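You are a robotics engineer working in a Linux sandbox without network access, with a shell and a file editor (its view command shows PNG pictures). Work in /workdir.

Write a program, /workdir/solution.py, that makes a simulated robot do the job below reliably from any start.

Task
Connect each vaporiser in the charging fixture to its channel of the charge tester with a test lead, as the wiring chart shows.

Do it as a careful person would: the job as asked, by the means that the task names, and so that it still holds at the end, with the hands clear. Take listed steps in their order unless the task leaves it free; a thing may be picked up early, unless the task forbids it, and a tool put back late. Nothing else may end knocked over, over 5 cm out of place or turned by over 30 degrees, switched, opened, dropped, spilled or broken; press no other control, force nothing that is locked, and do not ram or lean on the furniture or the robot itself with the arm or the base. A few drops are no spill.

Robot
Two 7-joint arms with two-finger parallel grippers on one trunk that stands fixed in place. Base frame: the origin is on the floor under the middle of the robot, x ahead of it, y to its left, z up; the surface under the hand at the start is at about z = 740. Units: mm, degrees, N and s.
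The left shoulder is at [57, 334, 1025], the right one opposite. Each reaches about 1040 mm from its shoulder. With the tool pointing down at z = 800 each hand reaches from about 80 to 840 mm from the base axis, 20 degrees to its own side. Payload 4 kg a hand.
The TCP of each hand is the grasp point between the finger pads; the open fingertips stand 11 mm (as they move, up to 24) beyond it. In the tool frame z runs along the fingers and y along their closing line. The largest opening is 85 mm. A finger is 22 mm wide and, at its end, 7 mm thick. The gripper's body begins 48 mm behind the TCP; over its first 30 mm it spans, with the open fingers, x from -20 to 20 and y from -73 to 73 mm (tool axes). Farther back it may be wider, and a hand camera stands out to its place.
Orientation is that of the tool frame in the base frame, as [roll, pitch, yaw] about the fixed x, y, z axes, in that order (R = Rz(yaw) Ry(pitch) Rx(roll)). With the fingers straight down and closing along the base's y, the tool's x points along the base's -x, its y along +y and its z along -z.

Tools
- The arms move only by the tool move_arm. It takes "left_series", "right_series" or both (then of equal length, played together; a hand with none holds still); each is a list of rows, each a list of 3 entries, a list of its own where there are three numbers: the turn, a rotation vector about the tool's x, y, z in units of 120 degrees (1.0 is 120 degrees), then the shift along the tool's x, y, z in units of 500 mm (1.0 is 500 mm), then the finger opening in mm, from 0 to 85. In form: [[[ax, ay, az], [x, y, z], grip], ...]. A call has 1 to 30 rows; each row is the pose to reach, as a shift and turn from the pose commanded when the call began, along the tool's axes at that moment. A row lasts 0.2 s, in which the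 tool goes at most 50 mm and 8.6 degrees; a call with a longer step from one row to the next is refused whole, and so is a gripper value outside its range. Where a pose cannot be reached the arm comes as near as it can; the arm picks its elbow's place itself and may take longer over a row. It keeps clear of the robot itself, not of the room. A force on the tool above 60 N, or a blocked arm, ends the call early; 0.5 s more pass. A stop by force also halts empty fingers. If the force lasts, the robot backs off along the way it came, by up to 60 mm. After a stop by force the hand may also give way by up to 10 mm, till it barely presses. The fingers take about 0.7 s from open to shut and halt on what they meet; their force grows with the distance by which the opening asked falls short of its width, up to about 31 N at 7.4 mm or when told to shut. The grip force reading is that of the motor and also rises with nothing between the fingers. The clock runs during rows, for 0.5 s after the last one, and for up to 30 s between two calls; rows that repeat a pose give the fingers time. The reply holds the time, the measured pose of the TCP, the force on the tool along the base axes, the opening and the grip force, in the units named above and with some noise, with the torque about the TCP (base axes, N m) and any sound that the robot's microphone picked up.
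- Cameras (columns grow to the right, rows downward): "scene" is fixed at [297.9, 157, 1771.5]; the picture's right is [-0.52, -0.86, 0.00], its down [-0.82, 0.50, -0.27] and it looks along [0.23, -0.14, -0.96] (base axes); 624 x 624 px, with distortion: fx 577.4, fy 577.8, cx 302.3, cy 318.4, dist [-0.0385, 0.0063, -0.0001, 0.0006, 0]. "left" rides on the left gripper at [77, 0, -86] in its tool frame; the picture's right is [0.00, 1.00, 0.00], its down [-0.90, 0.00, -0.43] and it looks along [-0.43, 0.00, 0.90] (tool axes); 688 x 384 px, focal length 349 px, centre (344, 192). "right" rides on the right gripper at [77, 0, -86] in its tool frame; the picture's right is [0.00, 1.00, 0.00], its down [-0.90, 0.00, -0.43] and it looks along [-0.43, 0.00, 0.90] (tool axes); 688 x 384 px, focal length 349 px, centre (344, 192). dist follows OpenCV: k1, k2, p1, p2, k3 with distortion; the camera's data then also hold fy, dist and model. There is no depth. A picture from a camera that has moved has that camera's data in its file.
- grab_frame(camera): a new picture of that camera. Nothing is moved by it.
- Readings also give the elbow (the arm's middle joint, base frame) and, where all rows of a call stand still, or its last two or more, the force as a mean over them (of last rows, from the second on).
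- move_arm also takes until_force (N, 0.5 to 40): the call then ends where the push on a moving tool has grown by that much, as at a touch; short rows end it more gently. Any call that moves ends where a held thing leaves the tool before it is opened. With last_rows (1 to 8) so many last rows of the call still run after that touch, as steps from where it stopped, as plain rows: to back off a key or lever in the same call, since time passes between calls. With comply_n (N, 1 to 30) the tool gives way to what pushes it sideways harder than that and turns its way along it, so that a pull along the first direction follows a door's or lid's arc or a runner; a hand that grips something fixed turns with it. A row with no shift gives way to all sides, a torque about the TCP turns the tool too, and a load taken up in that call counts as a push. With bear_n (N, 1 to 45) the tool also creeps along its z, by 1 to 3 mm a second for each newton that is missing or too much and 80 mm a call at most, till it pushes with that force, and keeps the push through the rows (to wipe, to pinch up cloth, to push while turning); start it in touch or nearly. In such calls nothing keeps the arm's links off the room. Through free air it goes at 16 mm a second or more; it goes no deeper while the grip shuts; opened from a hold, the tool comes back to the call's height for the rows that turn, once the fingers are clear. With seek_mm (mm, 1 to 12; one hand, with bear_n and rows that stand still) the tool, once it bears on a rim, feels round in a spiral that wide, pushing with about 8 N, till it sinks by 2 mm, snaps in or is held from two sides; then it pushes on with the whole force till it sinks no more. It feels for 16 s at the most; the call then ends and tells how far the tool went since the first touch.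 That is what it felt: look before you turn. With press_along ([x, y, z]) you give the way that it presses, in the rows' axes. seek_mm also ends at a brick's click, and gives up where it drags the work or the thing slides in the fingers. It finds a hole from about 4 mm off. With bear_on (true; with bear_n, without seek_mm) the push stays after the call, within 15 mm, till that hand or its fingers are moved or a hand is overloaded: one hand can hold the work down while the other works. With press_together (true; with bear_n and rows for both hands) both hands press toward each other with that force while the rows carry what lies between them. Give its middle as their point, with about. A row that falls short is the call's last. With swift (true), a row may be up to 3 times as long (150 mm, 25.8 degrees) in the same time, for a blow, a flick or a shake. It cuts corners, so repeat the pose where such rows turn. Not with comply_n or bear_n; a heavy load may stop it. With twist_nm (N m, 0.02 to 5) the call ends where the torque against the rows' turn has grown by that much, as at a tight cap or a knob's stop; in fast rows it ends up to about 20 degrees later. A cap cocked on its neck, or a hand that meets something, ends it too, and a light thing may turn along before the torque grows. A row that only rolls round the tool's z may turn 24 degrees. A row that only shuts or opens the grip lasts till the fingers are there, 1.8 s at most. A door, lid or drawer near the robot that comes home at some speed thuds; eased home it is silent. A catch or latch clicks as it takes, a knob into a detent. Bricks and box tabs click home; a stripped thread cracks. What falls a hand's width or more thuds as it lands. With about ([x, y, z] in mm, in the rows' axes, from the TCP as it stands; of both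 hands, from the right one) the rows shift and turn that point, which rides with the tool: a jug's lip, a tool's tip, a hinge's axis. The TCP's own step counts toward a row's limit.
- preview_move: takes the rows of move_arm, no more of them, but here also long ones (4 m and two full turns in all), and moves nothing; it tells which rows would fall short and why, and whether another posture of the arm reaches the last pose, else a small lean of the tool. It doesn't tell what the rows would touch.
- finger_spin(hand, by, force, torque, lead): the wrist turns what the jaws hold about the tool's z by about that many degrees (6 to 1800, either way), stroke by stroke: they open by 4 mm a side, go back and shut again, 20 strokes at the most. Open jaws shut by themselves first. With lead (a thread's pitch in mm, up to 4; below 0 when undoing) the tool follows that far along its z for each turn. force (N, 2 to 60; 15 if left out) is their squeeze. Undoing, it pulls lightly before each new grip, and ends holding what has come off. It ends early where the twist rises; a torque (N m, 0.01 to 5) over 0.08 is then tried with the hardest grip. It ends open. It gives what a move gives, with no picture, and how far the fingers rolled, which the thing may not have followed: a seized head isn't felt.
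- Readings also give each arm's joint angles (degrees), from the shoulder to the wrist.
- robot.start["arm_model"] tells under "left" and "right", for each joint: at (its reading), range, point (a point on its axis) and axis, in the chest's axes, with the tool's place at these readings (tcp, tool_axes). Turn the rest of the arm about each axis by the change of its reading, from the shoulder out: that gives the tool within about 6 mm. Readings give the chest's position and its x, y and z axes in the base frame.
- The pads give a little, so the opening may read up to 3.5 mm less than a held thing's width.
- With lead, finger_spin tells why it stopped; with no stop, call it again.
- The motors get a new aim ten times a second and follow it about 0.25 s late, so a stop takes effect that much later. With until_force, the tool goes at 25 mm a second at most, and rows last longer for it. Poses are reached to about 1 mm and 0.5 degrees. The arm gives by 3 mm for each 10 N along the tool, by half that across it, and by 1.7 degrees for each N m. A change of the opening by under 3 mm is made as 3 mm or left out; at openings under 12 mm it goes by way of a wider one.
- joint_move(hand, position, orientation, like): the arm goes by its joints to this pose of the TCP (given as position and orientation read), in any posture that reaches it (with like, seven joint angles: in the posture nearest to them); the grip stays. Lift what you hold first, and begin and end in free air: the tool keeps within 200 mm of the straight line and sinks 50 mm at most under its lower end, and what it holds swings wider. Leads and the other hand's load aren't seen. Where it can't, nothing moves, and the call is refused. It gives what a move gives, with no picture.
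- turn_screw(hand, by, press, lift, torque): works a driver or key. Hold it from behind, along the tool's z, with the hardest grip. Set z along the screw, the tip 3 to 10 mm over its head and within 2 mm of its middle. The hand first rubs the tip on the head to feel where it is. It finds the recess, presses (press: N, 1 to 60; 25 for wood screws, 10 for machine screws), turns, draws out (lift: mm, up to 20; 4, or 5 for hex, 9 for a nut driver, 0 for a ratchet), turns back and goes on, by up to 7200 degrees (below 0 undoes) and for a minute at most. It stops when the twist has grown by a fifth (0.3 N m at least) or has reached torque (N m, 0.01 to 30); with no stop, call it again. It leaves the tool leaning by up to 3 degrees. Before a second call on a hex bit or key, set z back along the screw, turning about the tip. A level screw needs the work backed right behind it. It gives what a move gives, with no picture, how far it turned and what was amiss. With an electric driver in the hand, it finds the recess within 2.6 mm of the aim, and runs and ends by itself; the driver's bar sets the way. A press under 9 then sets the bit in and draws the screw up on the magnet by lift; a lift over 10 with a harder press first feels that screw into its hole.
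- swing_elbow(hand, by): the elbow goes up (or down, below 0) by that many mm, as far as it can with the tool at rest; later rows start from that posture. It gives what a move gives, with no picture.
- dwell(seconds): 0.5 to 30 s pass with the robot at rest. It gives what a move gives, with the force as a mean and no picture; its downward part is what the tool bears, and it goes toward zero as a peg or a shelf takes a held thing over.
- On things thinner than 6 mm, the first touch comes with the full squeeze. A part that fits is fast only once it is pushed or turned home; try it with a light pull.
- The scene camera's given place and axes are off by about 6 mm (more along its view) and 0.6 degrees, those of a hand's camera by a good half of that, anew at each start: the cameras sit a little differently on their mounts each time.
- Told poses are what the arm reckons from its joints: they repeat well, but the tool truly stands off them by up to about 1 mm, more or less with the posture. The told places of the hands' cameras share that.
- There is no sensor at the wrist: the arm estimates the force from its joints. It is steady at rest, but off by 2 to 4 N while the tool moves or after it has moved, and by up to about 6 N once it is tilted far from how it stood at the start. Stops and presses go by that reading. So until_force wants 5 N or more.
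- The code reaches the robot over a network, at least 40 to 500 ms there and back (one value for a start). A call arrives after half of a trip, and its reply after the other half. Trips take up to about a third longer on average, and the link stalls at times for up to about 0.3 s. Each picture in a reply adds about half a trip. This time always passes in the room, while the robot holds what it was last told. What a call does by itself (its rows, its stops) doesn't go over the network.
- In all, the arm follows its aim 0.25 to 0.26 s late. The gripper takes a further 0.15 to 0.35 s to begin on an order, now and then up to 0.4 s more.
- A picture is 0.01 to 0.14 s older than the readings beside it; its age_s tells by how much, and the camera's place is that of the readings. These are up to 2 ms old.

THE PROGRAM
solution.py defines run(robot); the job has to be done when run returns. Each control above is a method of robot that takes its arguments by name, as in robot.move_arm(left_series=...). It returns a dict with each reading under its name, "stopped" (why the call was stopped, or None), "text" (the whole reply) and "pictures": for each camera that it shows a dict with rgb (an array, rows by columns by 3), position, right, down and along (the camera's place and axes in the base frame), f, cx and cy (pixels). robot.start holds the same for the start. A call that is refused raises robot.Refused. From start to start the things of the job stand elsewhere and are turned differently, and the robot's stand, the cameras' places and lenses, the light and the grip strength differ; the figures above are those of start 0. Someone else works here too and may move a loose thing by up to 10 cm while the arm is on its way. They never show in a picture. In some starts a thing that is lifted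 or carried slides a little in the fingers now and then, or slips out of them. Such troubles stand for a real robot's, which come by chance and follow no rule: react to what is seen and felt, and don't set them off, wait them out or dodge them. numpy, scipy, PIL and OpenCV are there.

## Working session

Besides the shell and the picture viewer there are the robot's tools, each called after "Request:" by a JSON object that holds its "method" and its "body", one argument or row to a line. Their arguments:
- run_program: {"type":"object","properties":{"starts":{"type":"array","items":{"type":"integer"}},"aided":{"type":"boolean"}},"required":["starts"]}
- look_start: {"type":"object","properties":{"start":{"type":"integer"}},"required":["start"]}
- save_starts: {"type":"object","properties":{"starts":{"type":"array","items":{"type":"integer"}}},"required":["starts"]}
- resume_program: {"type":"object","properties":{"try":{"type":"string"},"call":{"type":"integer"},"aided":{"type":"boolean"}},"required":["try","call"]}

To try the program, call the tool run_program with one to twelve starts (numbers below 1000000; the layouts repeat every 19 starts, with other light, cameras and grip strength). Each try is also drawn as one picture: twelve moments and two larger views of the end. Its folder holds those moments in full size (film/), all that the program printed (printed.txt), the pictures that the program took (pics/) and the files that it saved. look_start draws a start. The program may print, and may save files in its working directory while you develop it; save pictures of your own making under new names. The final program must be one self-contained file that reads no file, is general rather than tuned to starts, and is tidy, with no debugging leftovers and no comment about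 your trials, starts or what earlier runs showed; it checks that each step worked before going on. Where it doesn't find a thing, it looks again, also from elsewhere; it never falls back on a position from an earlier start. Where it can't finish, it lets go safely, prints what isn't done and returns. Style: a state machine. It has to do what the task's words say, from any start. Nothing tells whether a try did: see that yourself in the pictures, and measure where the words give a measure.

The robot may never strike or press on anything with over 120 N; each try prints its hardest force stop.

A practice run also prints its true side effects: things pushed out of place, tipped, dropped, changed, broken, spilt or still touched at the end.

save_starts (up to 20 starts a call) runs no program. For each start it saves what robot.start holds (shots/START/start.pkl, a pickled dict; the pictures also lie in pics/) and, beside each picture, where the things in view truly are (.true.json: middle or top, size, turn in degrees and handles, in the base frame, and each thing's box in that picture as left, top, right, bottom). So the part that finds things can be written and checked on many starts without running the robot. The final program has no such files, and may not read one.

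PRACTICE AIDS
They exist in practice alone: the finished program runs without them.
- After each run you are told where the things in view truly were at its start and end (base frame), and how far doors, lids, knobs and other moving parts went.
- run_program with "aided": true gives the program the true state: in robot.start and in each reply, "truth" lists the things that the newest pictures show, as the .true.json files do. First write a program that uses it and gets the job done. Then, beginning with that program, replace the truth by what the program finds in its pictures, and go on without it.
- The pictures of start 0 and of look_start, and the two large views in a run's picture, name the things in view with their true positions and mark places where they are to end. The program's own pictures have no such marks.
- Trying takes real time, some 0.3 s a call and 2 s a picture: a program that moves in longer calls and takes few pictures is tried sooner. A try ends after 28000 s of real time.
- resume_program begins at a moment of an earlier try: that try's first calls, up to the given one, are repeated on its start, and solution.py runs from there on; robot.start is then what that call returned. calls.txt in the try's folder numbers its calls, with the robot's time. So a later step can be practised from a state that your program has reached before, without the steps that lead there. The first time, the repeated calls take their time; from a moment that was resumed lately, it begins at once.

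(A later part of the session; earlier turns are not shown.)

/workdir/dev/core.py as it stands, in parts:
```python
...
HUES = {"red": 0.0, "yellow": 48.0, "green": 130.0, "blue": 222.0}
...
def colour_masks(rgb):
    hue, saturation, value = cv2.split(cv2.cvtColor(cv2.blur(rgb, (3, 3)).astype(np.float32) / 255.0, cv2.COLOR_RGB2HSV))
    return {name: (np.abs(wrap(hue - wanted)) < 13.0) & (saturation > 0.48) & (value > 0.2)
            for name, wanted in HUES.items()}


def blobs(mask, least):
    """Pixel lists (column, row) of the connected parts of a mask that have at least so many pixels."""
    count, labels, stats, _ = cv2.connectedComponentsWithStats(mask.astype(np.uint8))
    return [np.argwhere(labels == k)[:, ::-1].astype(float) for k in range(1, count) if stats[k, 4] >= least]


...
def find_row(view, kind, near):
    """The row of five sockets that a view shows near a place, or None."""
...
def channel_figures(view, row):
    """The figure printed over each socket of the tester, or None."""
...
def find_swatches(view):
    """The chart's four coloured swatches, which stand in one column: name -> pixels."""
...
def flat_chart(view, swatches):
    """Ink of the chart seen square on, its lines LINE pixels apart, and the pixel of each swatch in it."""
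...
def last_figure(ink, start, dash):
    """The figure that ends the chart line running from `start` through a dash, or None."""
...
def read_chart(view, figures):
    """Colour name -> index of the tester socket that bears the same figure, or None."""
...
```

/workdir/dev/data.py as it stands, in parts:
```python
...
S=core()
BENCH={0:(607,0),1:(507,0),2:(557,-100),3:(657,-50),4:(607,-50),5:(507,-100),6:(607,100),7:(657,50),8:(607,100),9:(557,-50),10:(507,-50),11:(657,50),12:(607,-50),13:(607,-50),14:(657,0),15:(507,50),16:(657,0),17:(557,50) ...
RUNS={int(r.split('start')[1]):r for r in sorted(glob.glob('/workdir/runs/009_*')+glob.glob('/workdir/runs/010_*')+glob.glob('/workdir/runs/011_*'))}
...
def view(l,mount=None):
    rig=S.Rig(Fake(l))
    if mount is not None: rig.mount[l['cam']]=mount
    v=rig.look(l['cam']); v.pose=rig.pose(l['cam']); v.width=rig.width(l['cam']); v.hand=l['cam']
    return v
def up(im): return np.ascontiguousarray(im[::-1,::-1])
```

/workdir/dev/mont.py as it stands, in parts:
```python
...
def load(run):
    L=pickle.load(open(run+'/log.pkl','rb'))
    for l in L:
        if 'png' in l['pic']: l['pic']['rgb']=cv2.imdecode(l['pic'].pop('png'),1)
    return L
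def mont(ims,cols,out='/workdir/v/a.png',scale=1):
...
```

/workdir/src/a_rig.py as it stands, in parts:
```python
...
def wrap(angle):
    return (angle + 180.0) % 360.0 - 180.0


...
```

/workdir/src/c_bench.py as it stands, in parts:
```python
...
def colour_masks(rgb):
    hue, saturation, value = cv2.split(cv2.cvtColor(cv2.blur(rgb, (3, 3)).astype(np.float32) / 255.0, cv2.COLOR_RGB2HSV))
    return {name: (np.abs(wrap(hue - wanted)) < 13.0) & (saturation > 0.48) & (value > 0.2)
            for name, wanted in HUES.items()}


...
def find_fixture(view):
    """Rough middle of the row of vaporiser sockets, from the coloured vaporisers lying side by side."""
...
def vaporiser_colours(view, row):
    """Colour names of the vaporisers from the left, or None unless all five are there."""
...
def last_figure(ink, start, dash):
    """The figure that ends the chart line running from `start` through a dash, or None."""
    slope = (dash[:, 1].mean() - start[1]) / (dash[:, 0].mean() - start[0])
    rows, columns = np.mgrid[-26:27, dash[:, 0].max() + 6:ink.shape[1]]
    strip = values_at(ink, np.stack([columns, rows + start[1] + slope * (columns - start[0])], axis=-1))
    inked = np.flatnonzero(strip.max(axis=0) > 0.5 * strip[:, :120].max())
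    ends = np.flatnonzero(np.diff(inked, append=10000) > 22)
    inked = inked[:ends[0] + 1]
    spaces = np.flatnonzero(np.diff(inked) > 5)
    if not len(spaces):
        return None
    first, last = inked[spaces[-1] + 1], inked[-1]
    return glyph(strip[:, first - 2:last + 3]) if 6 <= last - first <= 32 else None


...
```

```bash
cd /workdir; cat dev/rec.py dev/collect.py dev/data.py dev/mont.py; cat /tmp/t.py; cat py
```

```text
# ---- recording wrapper (development only)
import pickle as _pk, time as _tm
class _Rec:
    def __init__(s, robot):
        s._r = robot; s.start = robot.start; s.Refused = robot.Refused; s.log = []; s.last = robot.start; s.tag = ''; s.n = 0; s.truth = None
    def __getattr__(s, name):
        f = getattr(s._r, name)
        def call(**kw):
            r = f(**kw); s.n += 1
            if name == 'grab_frame':
                c = kw['camera']; s.truth = r.get('truth')
                s.log.append(dict(tag=s.tag, cam=c, pic=r['pictures'][c], call=s.n, state={k: v for k, v in s.last.items() if k not in ('pictures', 'arm_model')}, truth=r.get('truth')))
            elif name != 'preview_move':
                s.last = r
                if r.get('stopped') or r.get('heard'): print('   [%d]' % s.n, name, 'stopped:', r.get('stopped'), 'heard:', r.get('heard'))
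            return r
        return call
    def save(s):
        for l in s.log:
            l['pic'] = dict(l['pic']); l['pic']['png'] = cv2.imencode('.png', l['pic'].pop('rgb'))[1]
        _pk.dump(s.log, open('log.pkl', 'wb'))

BENCH = {0:(607,0),1:(507,0),2:(557,-100),3:(657,-50),5:(507,-100),6:(607,100),7:(657,50),8:(607,100),9:(557,-50),10:(507,-50),11:(657,50),12:(607,-50),14:(657,0),15:(507,50),16:(657,0),17:(557,50),18:(657,-50)}
def run(robot):
    R = _Rec(robot); rig = Rig(R); t0 = _tm.time()
    def both(tag):
        R.tag = tag
        return [rig.look(h) for h in HANDS]
    try:
        rig.move({h: camera_pose([300, 170 * SIDE[h], 1110], 0, 46) for h in HANDS}, hold=1)
        both('over')
        tr = {t['name']: t['centre'] for l in R.log for t in l['truth']}
        tr.update({t['name']: t['centre'] for t in robot.start['truth']})
        if 'pink vaporiser' not in tr:
            print('no pink', tr); return
        F = tr['pink vaporiser'][0] + 15; y0 = tr['pink vaporiser'][1] + 365
        print('F', F, 'y0', y0)
        rig.move({'left': camera_pose([F - 150, y0 + 150, 1040], 0, 76), 'right': camera_pose([F - 150, y0 - 130, 1040], 0, 76)}, hold=1)
        both('chart')
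        rig.move({'left': camera_pose([F - 170, y0 + 188, 880], 0, 60), 'right': camera_pose([F - 170, y0 - 95, 880], 0, 60)}, hold=1)
        rig.settle(); both('sock')
        rig.move({'left': camera_pose([F - 130, y0 + 188, 930], 0, 45), 'right': camera_pose([F - 130, y0 - 95, 930], 0, 45)}, hold=1)
        rig.settle(); both('sock2')
        for a, b in ((330, 10), (200, -120), (70, -250)):
            rig.move({'left': camera_pose([F - 150, y0 + a - 10, 950], 90, 0), 'right': camera_pose([F - 150, y0 + b - 70, 950], -90, 0)}, hold=1)
            both('survey')
        for w in (40, 24, 13, 0):
            rig.grip({h: w for h in HANDS}); both('cal%d' % w)
        print('time', _tm.time() - t0, R.last['clock'])
    finally:
        R.save()
import sys,glob,numpy as np,cv2,importlib.util
sys.path.insert(0,'/workdir/dev')
from mont import load,mont
np.set_printoptions(suppress=True,linewidth=200,precision=2)
def core():
    src=''.join(open(f).read() for f in sorted(glob.glob('/workdir/src/*.py')))
    open('/workdir/dev/core.py','w').write(src)
    import core as c
    return c
S=core()
BENCH={0:(607,0),1:(507,0),2:(557,-100),3:(657,-50),4:(607,-50),5:(507,-100),6:(607,100),7:(657,50),8:(607,100),9:(557,-50),10:(507,-50),11:(657,50),12:(607,-50),13:(607,-50),14:(657,0),15:(507,50),16:(657,0),17:(557,50),18:(657,-50)}
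RUNS={int(r.split('start')[1]):r for r in sorted(glob.glob('/workdir/runs/009_*')+glob.glob('/workdir/runs/010_*')+glob.glob('/workdir/runs/011_*'))}
class Fake:
    def __init__(s,l): s.start=l['state']; s.l=l
    def grab_frame(s,camera): return {'pictures':{camera:s.l['pic']}}
def view(l,mount=None):
    rig=S.Rig(Fake(l))
    if mount is not None: rig.mount[l['cam']]=mount
    v=rig.look(l['cam']); v.pose=rig.pose(l['cam']); v.width=rig.width(l['cam']); v.hand=l['cam']
    return v
def up(im): return np.ascontiguousarray(im[::-1,::-1])
import sys,pickle,numpy as np,cv2
def load(run):
    L=pickle.load(open(run+'/log.pkl','rb'))
    for l in L:
        if 'png' in l['pic']: l['pic']['rgb']=cv2.imdecode(l['pic'].pop('png'),1)
    return L
def mont(ims,cols,out='/workdir/v/a.png',scale=1):
    ims=[cv2.resize(i,None,fx=scale,fy=scale,interpolation=cv2.INTER_CUBIC if scale>1 else cv2.INTER_AREA) if scale!=1 else i for i in ims]
    ims=[np.dstack([i]*3) if i.ndim==2 else i for i in ims]
    h=max(i.shape[0] for i in ims);w=max(i.shape[1] for i in ims)
    rows=-(-len(ims)//cols)
    W=np.zeros((h*rows,w*cols,3),np.uint8)
    for k,i in enumerate(ims):
        W[(k//cols)*h:(k//cols)*h+i.shape[0],(k%cols)*w:(k%cols)*w+i.shape[1]]=i
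    cv2.imwrite(out,W[...,::-1])
if __name__=='__main__':
    L=load(sys.argv[1])
    idx=eval(sys.argv[2]); cols=int(sys.argv[3]); sc=float(sys.argv[4]) if len(sys.argv)>4 else 1
    ims=[]
    for i in idx:
        im=L[i]['pic']['rgb']
        im=np.ascontiguousarray(im[::-1,::-1] if L[i]['cam']!='scene' else im)
        cv2.putText(im,f"{i} {L[i]['cam']} {L[i]['tag']} c{L[i].get('call','')}",(3,im.shape[0]-6),0,0.45,(255,255,0),1)
        ims.append(im)
    mont(ims,cols,scale=sc)
from data import *
import pickle,time
from scipy import optimize
M=pickle.load(open('dev/mounts.pkl','rb')); E=[]; ims=[]
for s in range(19):
    L=load(RUNS[s]); F,y0=BENCH[s]
    v=view(L[7],M[s,'right']); r=S.find_row(v,S.LARGE,np.array([F,y0-95,780.])); fig=S.channel_figures(v,r)
    ch=[S.read_chart(view(L[i]),fig) for i in (2,3)]
    ch=[c if c is None else (c=={'red':1,'yellow':0,'green':3,'blue':4,'white':2}) for c in ch]
    if s==17: continue
    t=time.time(); vs=[view(l,M[s,l['cam']]) for l in L if l['tag']=='survey']
    m=S.MatMap(vs,(F-340,y0-430),(F+30,y0+400),738.7); t1=time.time()-t
    P=m.plugs(); t2=time.time()-t
    T={}
    for l in L:
        for q in l['truth']:
            if 'plug' in q['name']: T[tuple(q['centre'])]=q
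    err=[]
    for p in P:
        q=min(T.values(),key=lambda q:np.linalg.norm(p.place-q['centre']))
        c=np.array(q['centre'])+(1 if p.kind is S.SMALL else 0)*S.unit(q['yaw']+90); d=p.place-c
        if np.linalg.norm(d[:2])>4 or q['name'][:5]!=p.kind.name or abs(S.wrap(p.heading-q['yaw']-90))>5: print('   BAD',p,q['centre'],q['yaw'])
        else:
            vv=m.views[m.source[tuple((p.place[:2]-m.low).astype(int))]]
            E.append(np.r_[d[0],d[1]*S.SIDE[p.kind.hand],S.wrap(p.heading-q['yaw']-90),(p.place-vv.place)[0]/205,(p.place-vv.place)[1]/205*S.SIDE[p.kind.hand],p.kind is S.SMALL])
    sm=[p for p in P if p.kind is S.SMALL]; lg=[p for p in P if p.kind is S.LARGE]
    R=[m.trace(p,lg) for p in sm]; C=np.minimum(np.array([[c for c,_ in r] for r in R]),200); a,b=optimize.linear_sum_assignment(C)
    print(s,ch,len(sm),len(lg),np.array([p.score for p in P]),np.round([t1,t2,time.time()-t],1),C[a,b].round(),[int(np.sort(C[i])[1]) for i in a],[round(np.linalg.norm(sm[i].place-lg[j].place)) for i,j in zip(a,b)],[round(np.linalg.norm(np.diff(np.vstack([sm[i].tail[:2],R[i][j][1][:-1],lg[j].tail[:2]]),axis=0),axis=1).sum()) for i,j in zip(a,b) if R[i][j][1] is not None])
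    im=np.dstack([m.white*200,m.white*200,m.white*200+m.mat*55]).astype(np.uint8)
    for k,(i,j) in enumerate(zip(a,b)):
        if R[i][j][1] is not None: cv2.polylines(im,[(R[i][j][1]-m.low)[:,::-1].astype(np.int32)],False,[(255,0,0),(0,255,0),(255,255,0),(255,0,255),(0,255,255)][k%5],1)
    im=up(im); cv2.putText(im,str(s),(50,25),0,0.8,(255,255,0),2); ims.append(im)
E=np.array(E); print(E.mean(0),E.std(0)); print(np.polyfit(E[:,3],E[:,0],1),np.polyfit(E[:,4],E[:,1],1),E[E[:,5]>0].mean(0))
mont([ims[i] for i in (1,4,5,7,8,10,16,17)],2)
#!/bin/bash
PYTHONPATH=/workdir/dev:$PYTHONPATH exec python3 "$@"
```

View /workdir/start0/pics/000_scene.png

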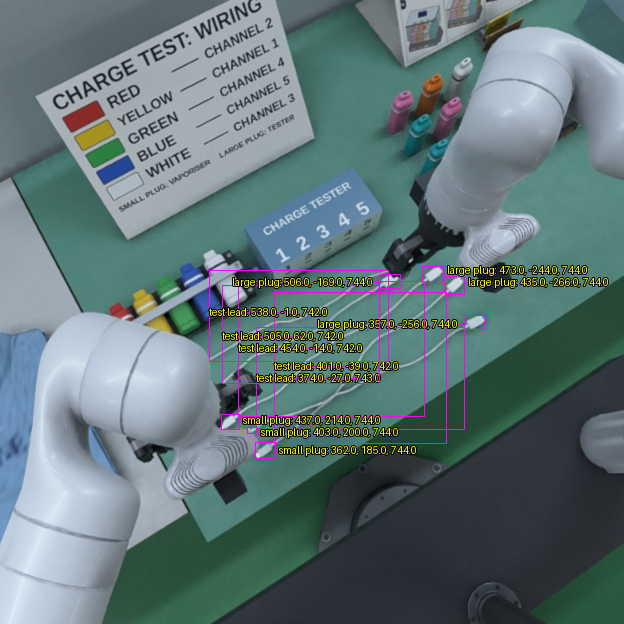

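```bash
cd /workdir; python3 dev/mont.py runs/010_start3 "[0,1,2,3,6,7,10,11]" 2 1; ls runs/010_start3; ls runs/008_start0
```

```text
calls.txt
film
film.png
log.pkl
pics
printed.txt
solution.py
calls.txt
film
film.png
pics
printed.txt
solution.py
```

View /workdir/v/a.png

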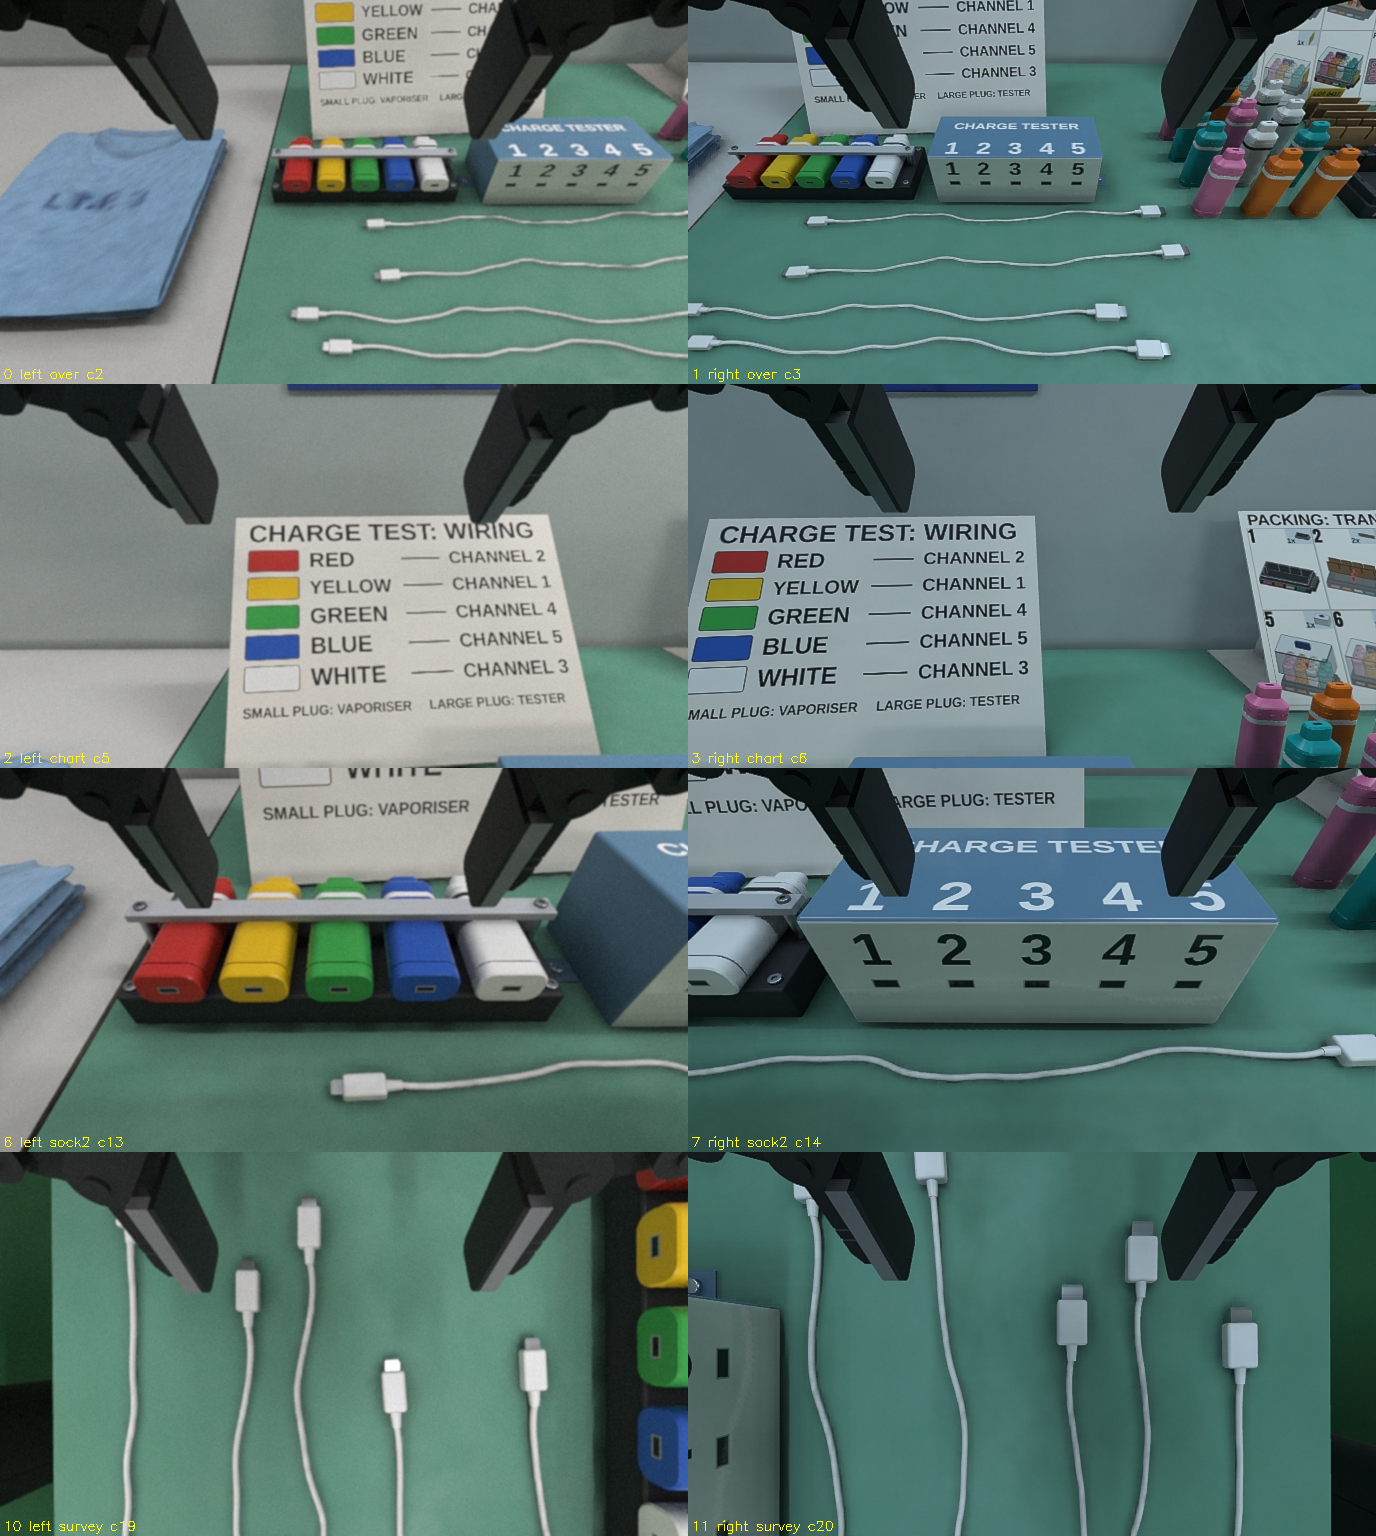

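```bash
cd /workdir; cat > /tmp/c.py <<'E'
from data import *
import pickle
M=pickle.load(open('dev/mounts.pkl','rb')); ims=[]
LINE=S.LINE
for s in range(19):
    L=load(RUNS[s]); F,y0=BENCH[s]
    v=view(L[7],M[s,'right']); r=S.find_row(v,S.LARGE,np.array([F,y0-95,780.])); fig=S.channel_figures(v,r)
    for i in (2,3):
        v=view(L[i]); c=S.read_chart(v,fig)
        if c is not None: continue
        sw=S.find_swatches(v)
        if sw is None: print(s,i,'no swatches'); ims.append(cv2.resize(up(v.rgb),(448,256))); continue
        ink,starts=S.flat_chart(v,sw)
        strokes = S.blobs(ink > 0.4 * np.percentile(ink[100:400, 170:700], 98), 100)
        dashes = [part for part in strokes if np.ptp(part[:, 0]) > 55 and np.ptp(part[:, 1]) < 16 and 330 < part[:, 0].mean() < 530]
        spare = {round(dash[:, 1].mean() / LINE) * LINE for dash in dashes} - {start[1] for start in starts.values()}
        print(s,i,len(dashes),spare,[np.round(d.mean(0)) for d in dashes])
        if len(dashes)==5 and len(spare)==1:
            starts["white"] = (starts["red"][0], spare.pop())
            read = [S.last_figure(ink, start, min(dashes, key=lambda dash: abs(dash[:, 1].mean() - start[1]))) for start in starts.values()]
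            print([None if f is None else np.round((fig@f).max(),2) for f in read])
        im=np.clip(255-ink*300,0,255).astype(np.uint8); im=cv2.resize(im,None,fx=.5,fy=.5,interpolation=cv2.INTER_AREA); cv2.putText(im,f'{s} {i}',(2,15),0,.5,0,1); ims.append(im)
mont(ims,3)
E
./py /tmp/c.py
```

```text
2 2 5 {384} [array([427., 125.]), array([427., 189.]), array([426., 252.]), array([427., 315.]), array([423., 377.])]
[np.float32(0.91), np.float32(0.96), np.float32(0.91), np.float32(0.35), np.float32(0.39)]
3 2 5 {384} [array([439., 128.]), array([439., 192.]), array([438., 257.]), array([438., 322.]), array([438., 387.])]
[np.float32(0.33), np.float32(0.85), np.float32(0.9), np.float32(0.85), np.float32(0.89)]
3 3 6 {0, 384} [array([429.,   4.]), array([437., 128.]), array([432., 192.]), array([434., 256.]), array([433., 321.]), array([435., 385.])]
4 2 6 {0, 384} [array([450.,   5.]), array([436., 128.]), array([435., 191.]), array([435., 256.]), array([435., 320.]), array([435., 384.])]
7 2 5 {384} [array([438., 128.]), array([436., 193.]), array([437., 258.]), array([436., 322.]), array([436., 387.])]
[None, None, None, None, None]
7 3 6 {0, 384} [array([396.,   3.]), array([439., 122.]), array([433., 187.]), array([426., 251.]), array([419., 314.]), array([413., 374.])]
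10 2 5 {384} [array([435., 127.]), array([437., 191.]), array([437., 255.]), array([437., 319.]), array([437., 384.])]
[np.float32(0.93), np.float32(0.45), np.float32(0.25), np.float32(0.15), np.float32(0.37)]
11 2 6 {0, 384} [array([361.,   6.]), array([438., 128.]), array([436., 192.]), array([436., 256.]), array([434., 321.]), array([435., 384.])]
14 2 5 {384} [array([432., 128.]), array([432., 192.]), array([431., 256.]), array([431., 320.]), array([430., 383.])]
[np.float32(0.22), np.float32(0.07), None, np.float32(0.1), np.float32(0.08)]
15 3 6 {0, 384} [array([366.,   3.]), array([431., 128.]), array([429., 192.]), array([430., 256.]), array([430., 320.]), array([428., 382.])]
16 3 no swatches
18 2 5 {384} [array([440., 128.]), array([437., 193.]), array([439., 257.]), array([440., 322.]), array([438., 386.])]
[np.float32(0.35), np.float32(0.13), np.float32(0.4), None, np.float32(0.15)]
18 3 no swatches
```

View /workdir/v/a.png

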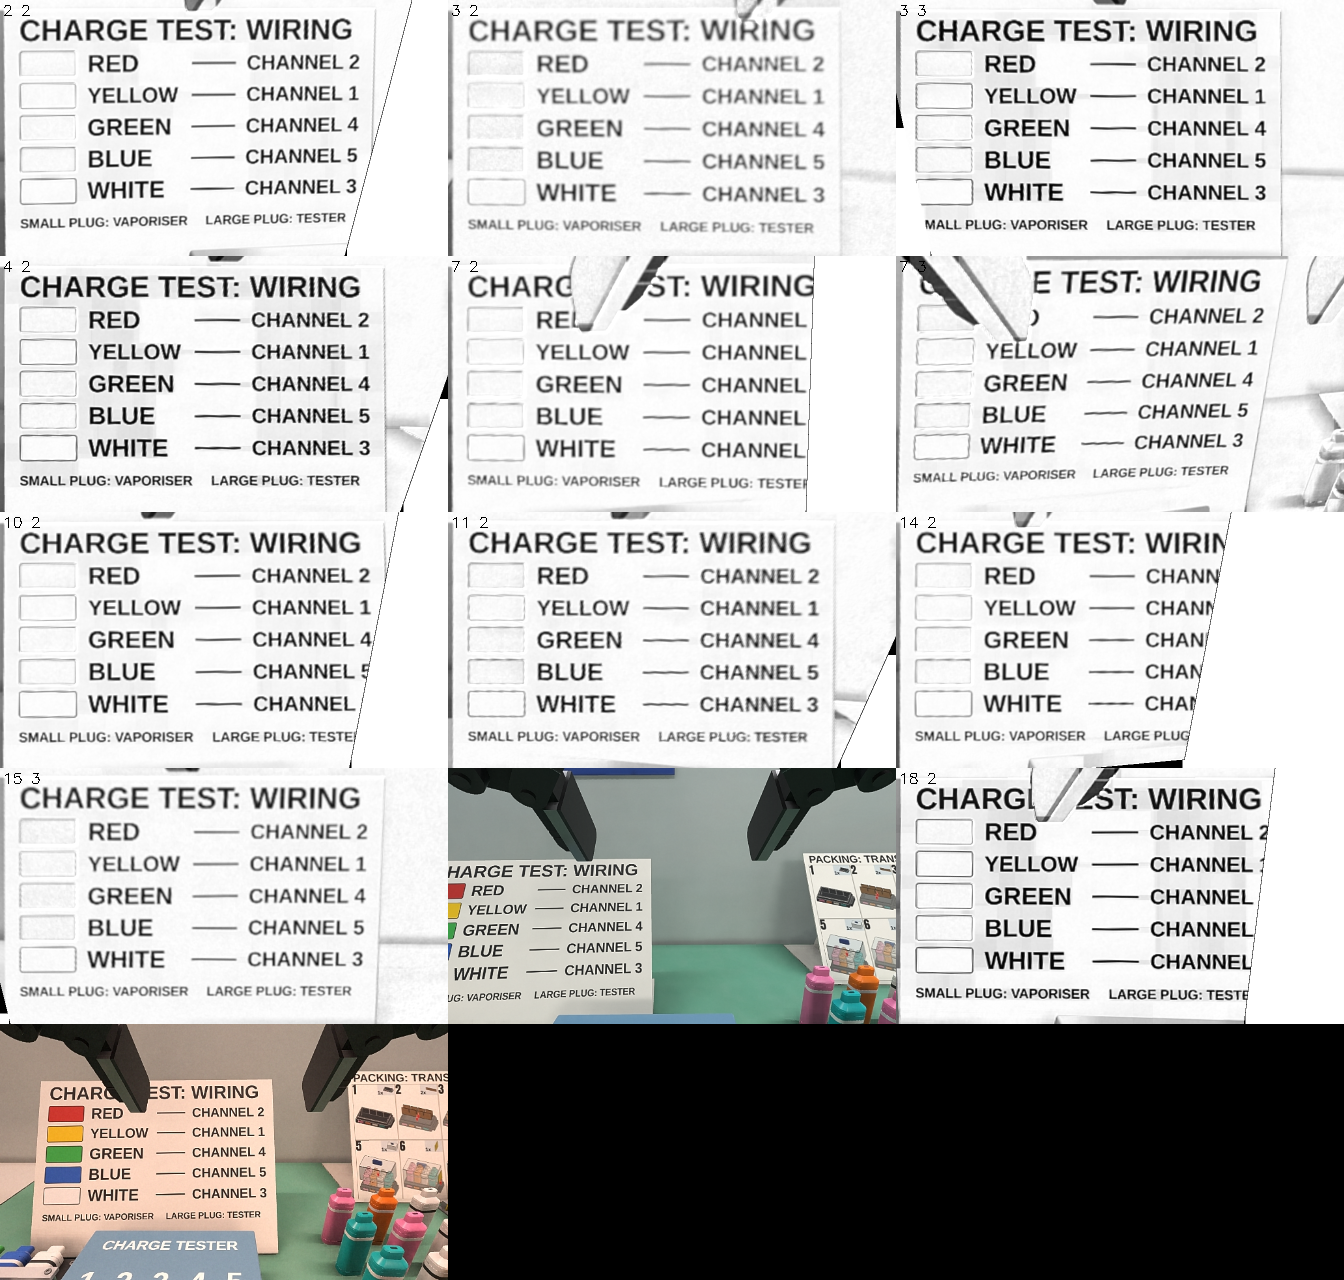

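```bash
cd /workdir; cat > /tmp/c2.py <<'E'
from data import *
L=load(RUNS[18]); v=view(L[3])
m=S.colour_masks(v.rgb)
hsv=cv2.cvtColor(cv2.blur(v.rgb,(3,3)).astype(np.float32)/255,cv2.COLOR_RGB2HSV)
for n,k in m.items():
    for p in S.blobs(k,120):
        q=p.astype(int); print(n,len(p),p.mean(0),round(len(p)/cv2.contourArea(cv2.convexHull(p.astype(np.float32))),2),np.median(hsv[q[:,1],q[:,0]],0))
# hue stats of swatches
H={n:[] for n in S.HUES}
for s in range(19):
    L=load(RUNS[s])
    for i in (2,3):
        v=view(L[i]); sw=S.find_swatches(v)
        if sw is None: continue
        hsv=cv2.cvtColor(cv2.blur(v.rgb,(3,3)).astype(np.float32)/255,cv2.COLOR_RGB2HSV)
        for n,p in sw.items():
            q=p.astype(int); x=hsv[q[:,1],q[:,0]]; x[:,0]=S.wrap(x[:,0]-S.HUES[n]); H[n].append(np.median(x,0))
for n in H: a=np.array(H[n]); print(n,a.min(0),a.mean(0),a.max(0))
E
./py /tmp/c2.py
```

```text
red 178 [51.74 47.9 ] 0.98 [351.27   0.5    0.46]
red 240 [78.33 57.33] 0.81 [348.8    0.53   0.61]
red 1079 [173.75  82.09] 0.79 [349.89   0.51   0.44]
red 962 [56.22 77.79] 0.75 [348.35   0.54   0.73]
red 704 [161.41 117.42] 0.85 [348.65   0.54   0.74]
red 1236 [585.61 248.71] 1.03 [3.42 0.77 0.8 ]
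yellow 1236 [587.24 218.41] 1.02 [39.52  0.85  0.96]
blue 592 [657.66  37.69] 0.79 [224.13   0.55   0.65]
blue 1135 [591.   156.87] 1.02 [223.87   0.59   0.6 ]
red [-3.    0.62  0.47] [0.21 0.66 0.63] [2.37 0.71 0.81]
yellow [-4.43  0.71  0.57] [-0.24  0.76  0.76] [6.21 0.81 0.96]
green [-7.24  0.55  0.43] [0.2  0.59 0.56] [5.37 0.67 0.72]
blue [-1.2   0.65  0.48] [0.3  0.7  0.64] [1.55 0.78 0.82]
```

```bash
cd /workdir; python3 - <<'E'
import re
p='src/c_bench.py'; s=open(p).read()
s=s.replace('''    hue, saturation, value = cv2.split(cv2.cvtColor(cv2.blur(rgb, (3, 3)).astype(np.float32) / 255.0, cv2.COLOR_RGB2HSV))
''','''    """A mask for each strong colour, once the palest things in the picture are made neutral."""
    smooth = cv2.blur(rgb, (3, 3)).astype(np.float32) / 255.0
    pale = smooth.min(axis=2)
    white = smooth[pale >= np.percentile(pale, 98)].mean(axis=0)
    hue, saturation, value = cv2.split(cv2.cvtColor(smooth * (white.mean() / white), cv2.COLOR_RGB2HSV))
''')
s=s.replace('''dash[:, 0].max() + 6:ink.shape[1]]''','''dash[:, 0].max() + 6:1.95 * dash[:, 0].mean() - 0.95 * start[0]]''')
s=s.replace('''    ends = np.flatnonzero(np.diff(inked, append=10000) > 22)
    inked = inked[:ends[0] + 1]
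''','')
s=s.replace('''              and 330 < part[:, 0].mean() < 530]''','''              and 330 < part[:, 0].mean() < 530 and 0.7 * LINE < part[:, 1].mean() < 6.5 * LINE]''')
open(p,'w').write(s)
p='src/d_leads.py'; s=open(p).read()
s=s.replace('424.0','420.0'); open(p,'w').write(s)
E
./py /tmp/c.py; ./py /tmp/c2.py; cat > /tmp/c3.py <<'E'
from data import *
import pickle
M=pickle.load(open('dev/mounts.pkl','rb'))
for s in range(19):
    L=load(RUNS[s]); F,y0=BENCH[s]
    f=[S.find_fixture(view(L[i])) for i in (0,1)]
    v=view(L[6],M[s,'left']); r=S.find_row(v,S.SMALL,np.array([F,y0+190,780.]))
    print(s,[None if x is None else np.round(x[:2]-[F,y0+190]) for x in f],S.vaporiser_colours(v,r))
E
./py /tmp/c3.py
```

```text
2 2 5 {384} [array([429., 127.]), array([430., 190.]), array([430., 253.]), array([432., 316.]), array([429., 379.])]
[np.float32(0.92), np.float32(0.97), np.float32(0.93), None, np.float32(0.42)]
5 3 5 {384} [array([432., 128.]), array([426., 192.]), array([418., 257.]), array([414., 321.]), array([405., 386.])]
[np.float32(0.89), np.float32(0.86), np.float32(0.72), np.float32(0.84), np.float32(0.34)]
7 2 5 {384} [array([438., 128.]), array([437., 192.]), array([437., 257.]), array([436., 322.]), array([436., 387.])]
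[None, None, None, None, None]
7 3 6 {0, 384} [array([397.,   2.]), array([439., 121.]), array([432., 187.]), array([425., 251.]), array([418., 314.]), array([412., 374.])]
10 2 5 {384} [array([435., 127.]), array([435., 191.]), array([436., 255.]), array([436., 319.]), array([436., 383.])]
[np.float32(0.94), None, np.float32(0.27), np.float32(0.12), np.float32(0.44)]
14 2 5 {384} [array([432., 128.]), array([431., 192.]), array([432., 255.]), array([431., 320.]), array([431., 383.])]
[np.float32(0.23), np.float32(0.09), None, np.float32(0.07), np.float32(0.08)]
16 3 no swatches
18 2 5 {384} [array([439., 128.]), array([435., 193.]), array([437., 257.]), array([437., 322.]), array([437., 386.])]
[np.float32(0.36), np.float32(0.11), np.float32(0.41), None, None]
red 1180 [585.5 248.6] 1.04 [3.42 0.77 0.8 ]
yellow 1262 [587.25 218.41] 1.03 [39.52  0.85  0.96]
green 1041 [589.34 188.07] 1.04 [112.5    0.57   0.6 ]
blue 677 [656.86  37.96] 0.81 [224.21   0.55   0.64]
blue 1220 [590.72 157.02] 1.06 [223.87   0.59   0.6 ]
red [-3.    0.62  0.47] [0.3  0.66 0.64] [3.42 0.77 0.81]
yellow [-8.48  0.71  0.57] [-0.46  0.77  0.76] [6.21 0.85 0.96]
green [-17.5    0.55   0.43] [-0.29  0.59  0.56] [5.37 0.67 0.72]
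blue [-1.2   0.59  0.48] [0.34 0.7  0.64] [1.87 0.78 0.82]
0 [array([-3., 26.]), array([ 8., 28.])] ['red', 'yellow', 'green', 'blue', 'white']
1 [array([ 2., 19.]), None] ['red', 'yellow', 'green', 'blue', 'white']
2 [array([ 2., 20.]), array([ 5., 21.])] ['red', 'yellow', 'green', 'blue', 'white']
3 [array([-4., 24.]), array([ 0., 21.])] ['red', 'yellow', 'green', 'blue', 'white']
4 [array([-4., 26.]), array([-2., 25.])] ['red', 'yellow', 'green', 'blue', 'white']
5 [array([ 4., 29.]), array([ 4., 19.])] ['red', 'yellow', 'green', 'blue', 'white']
6 [array([ 4., 21.]), None] ['red', 'yellow', 'green', 'blue', 'white']
7 [array([-5., 21.]), None] ['red', 'yellow', 'green', 'blue', 'white']
8 [array([-7., 23.]), None] ['red', 'yellow', 'green', 'blue', 'white']
9 [array([ 4., 23.]), array([ 4., 21.])] ['red', 'yellow', 'green', 'blue', 'white']
10 [array([ 7., 23.]), array([84., 13.])] ['red', 'yellow', 'green', 'blue', 'white']
11 [array([-1., 25.]), None] ['red', 'yellow', 'green', 'blue', 'white']
12 [array([-3., 26.]), array([ 5., 24.])] ['red', 'yellow', 'green', 'blue', 'white']
13 [array([ 6., 24.]), array([ 2., 17.])] ['red', 'yellow', 'green', 'blue', 'white']
14 [array([-0., 21.]), array([ 0., 21.])] ['red', 'yellow', 'green', 'blue', 'white']
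15 [array([ 4., 18.]), None] ['red', 'yellow', 'green', 'blue', 'white']
16 [array([ 4., 26.]), array([-9., 12.])] ['red', 'yellow', 'green', 'blue', 'white']
17 [array([-3., 23.]), None] ['red', 'yellow', 'green', 'blue', 'white']
18 [array([ 1., 25.]), array([-2., 13.])] ['red', 'yellow', 'green', 'blue', 'white']
```

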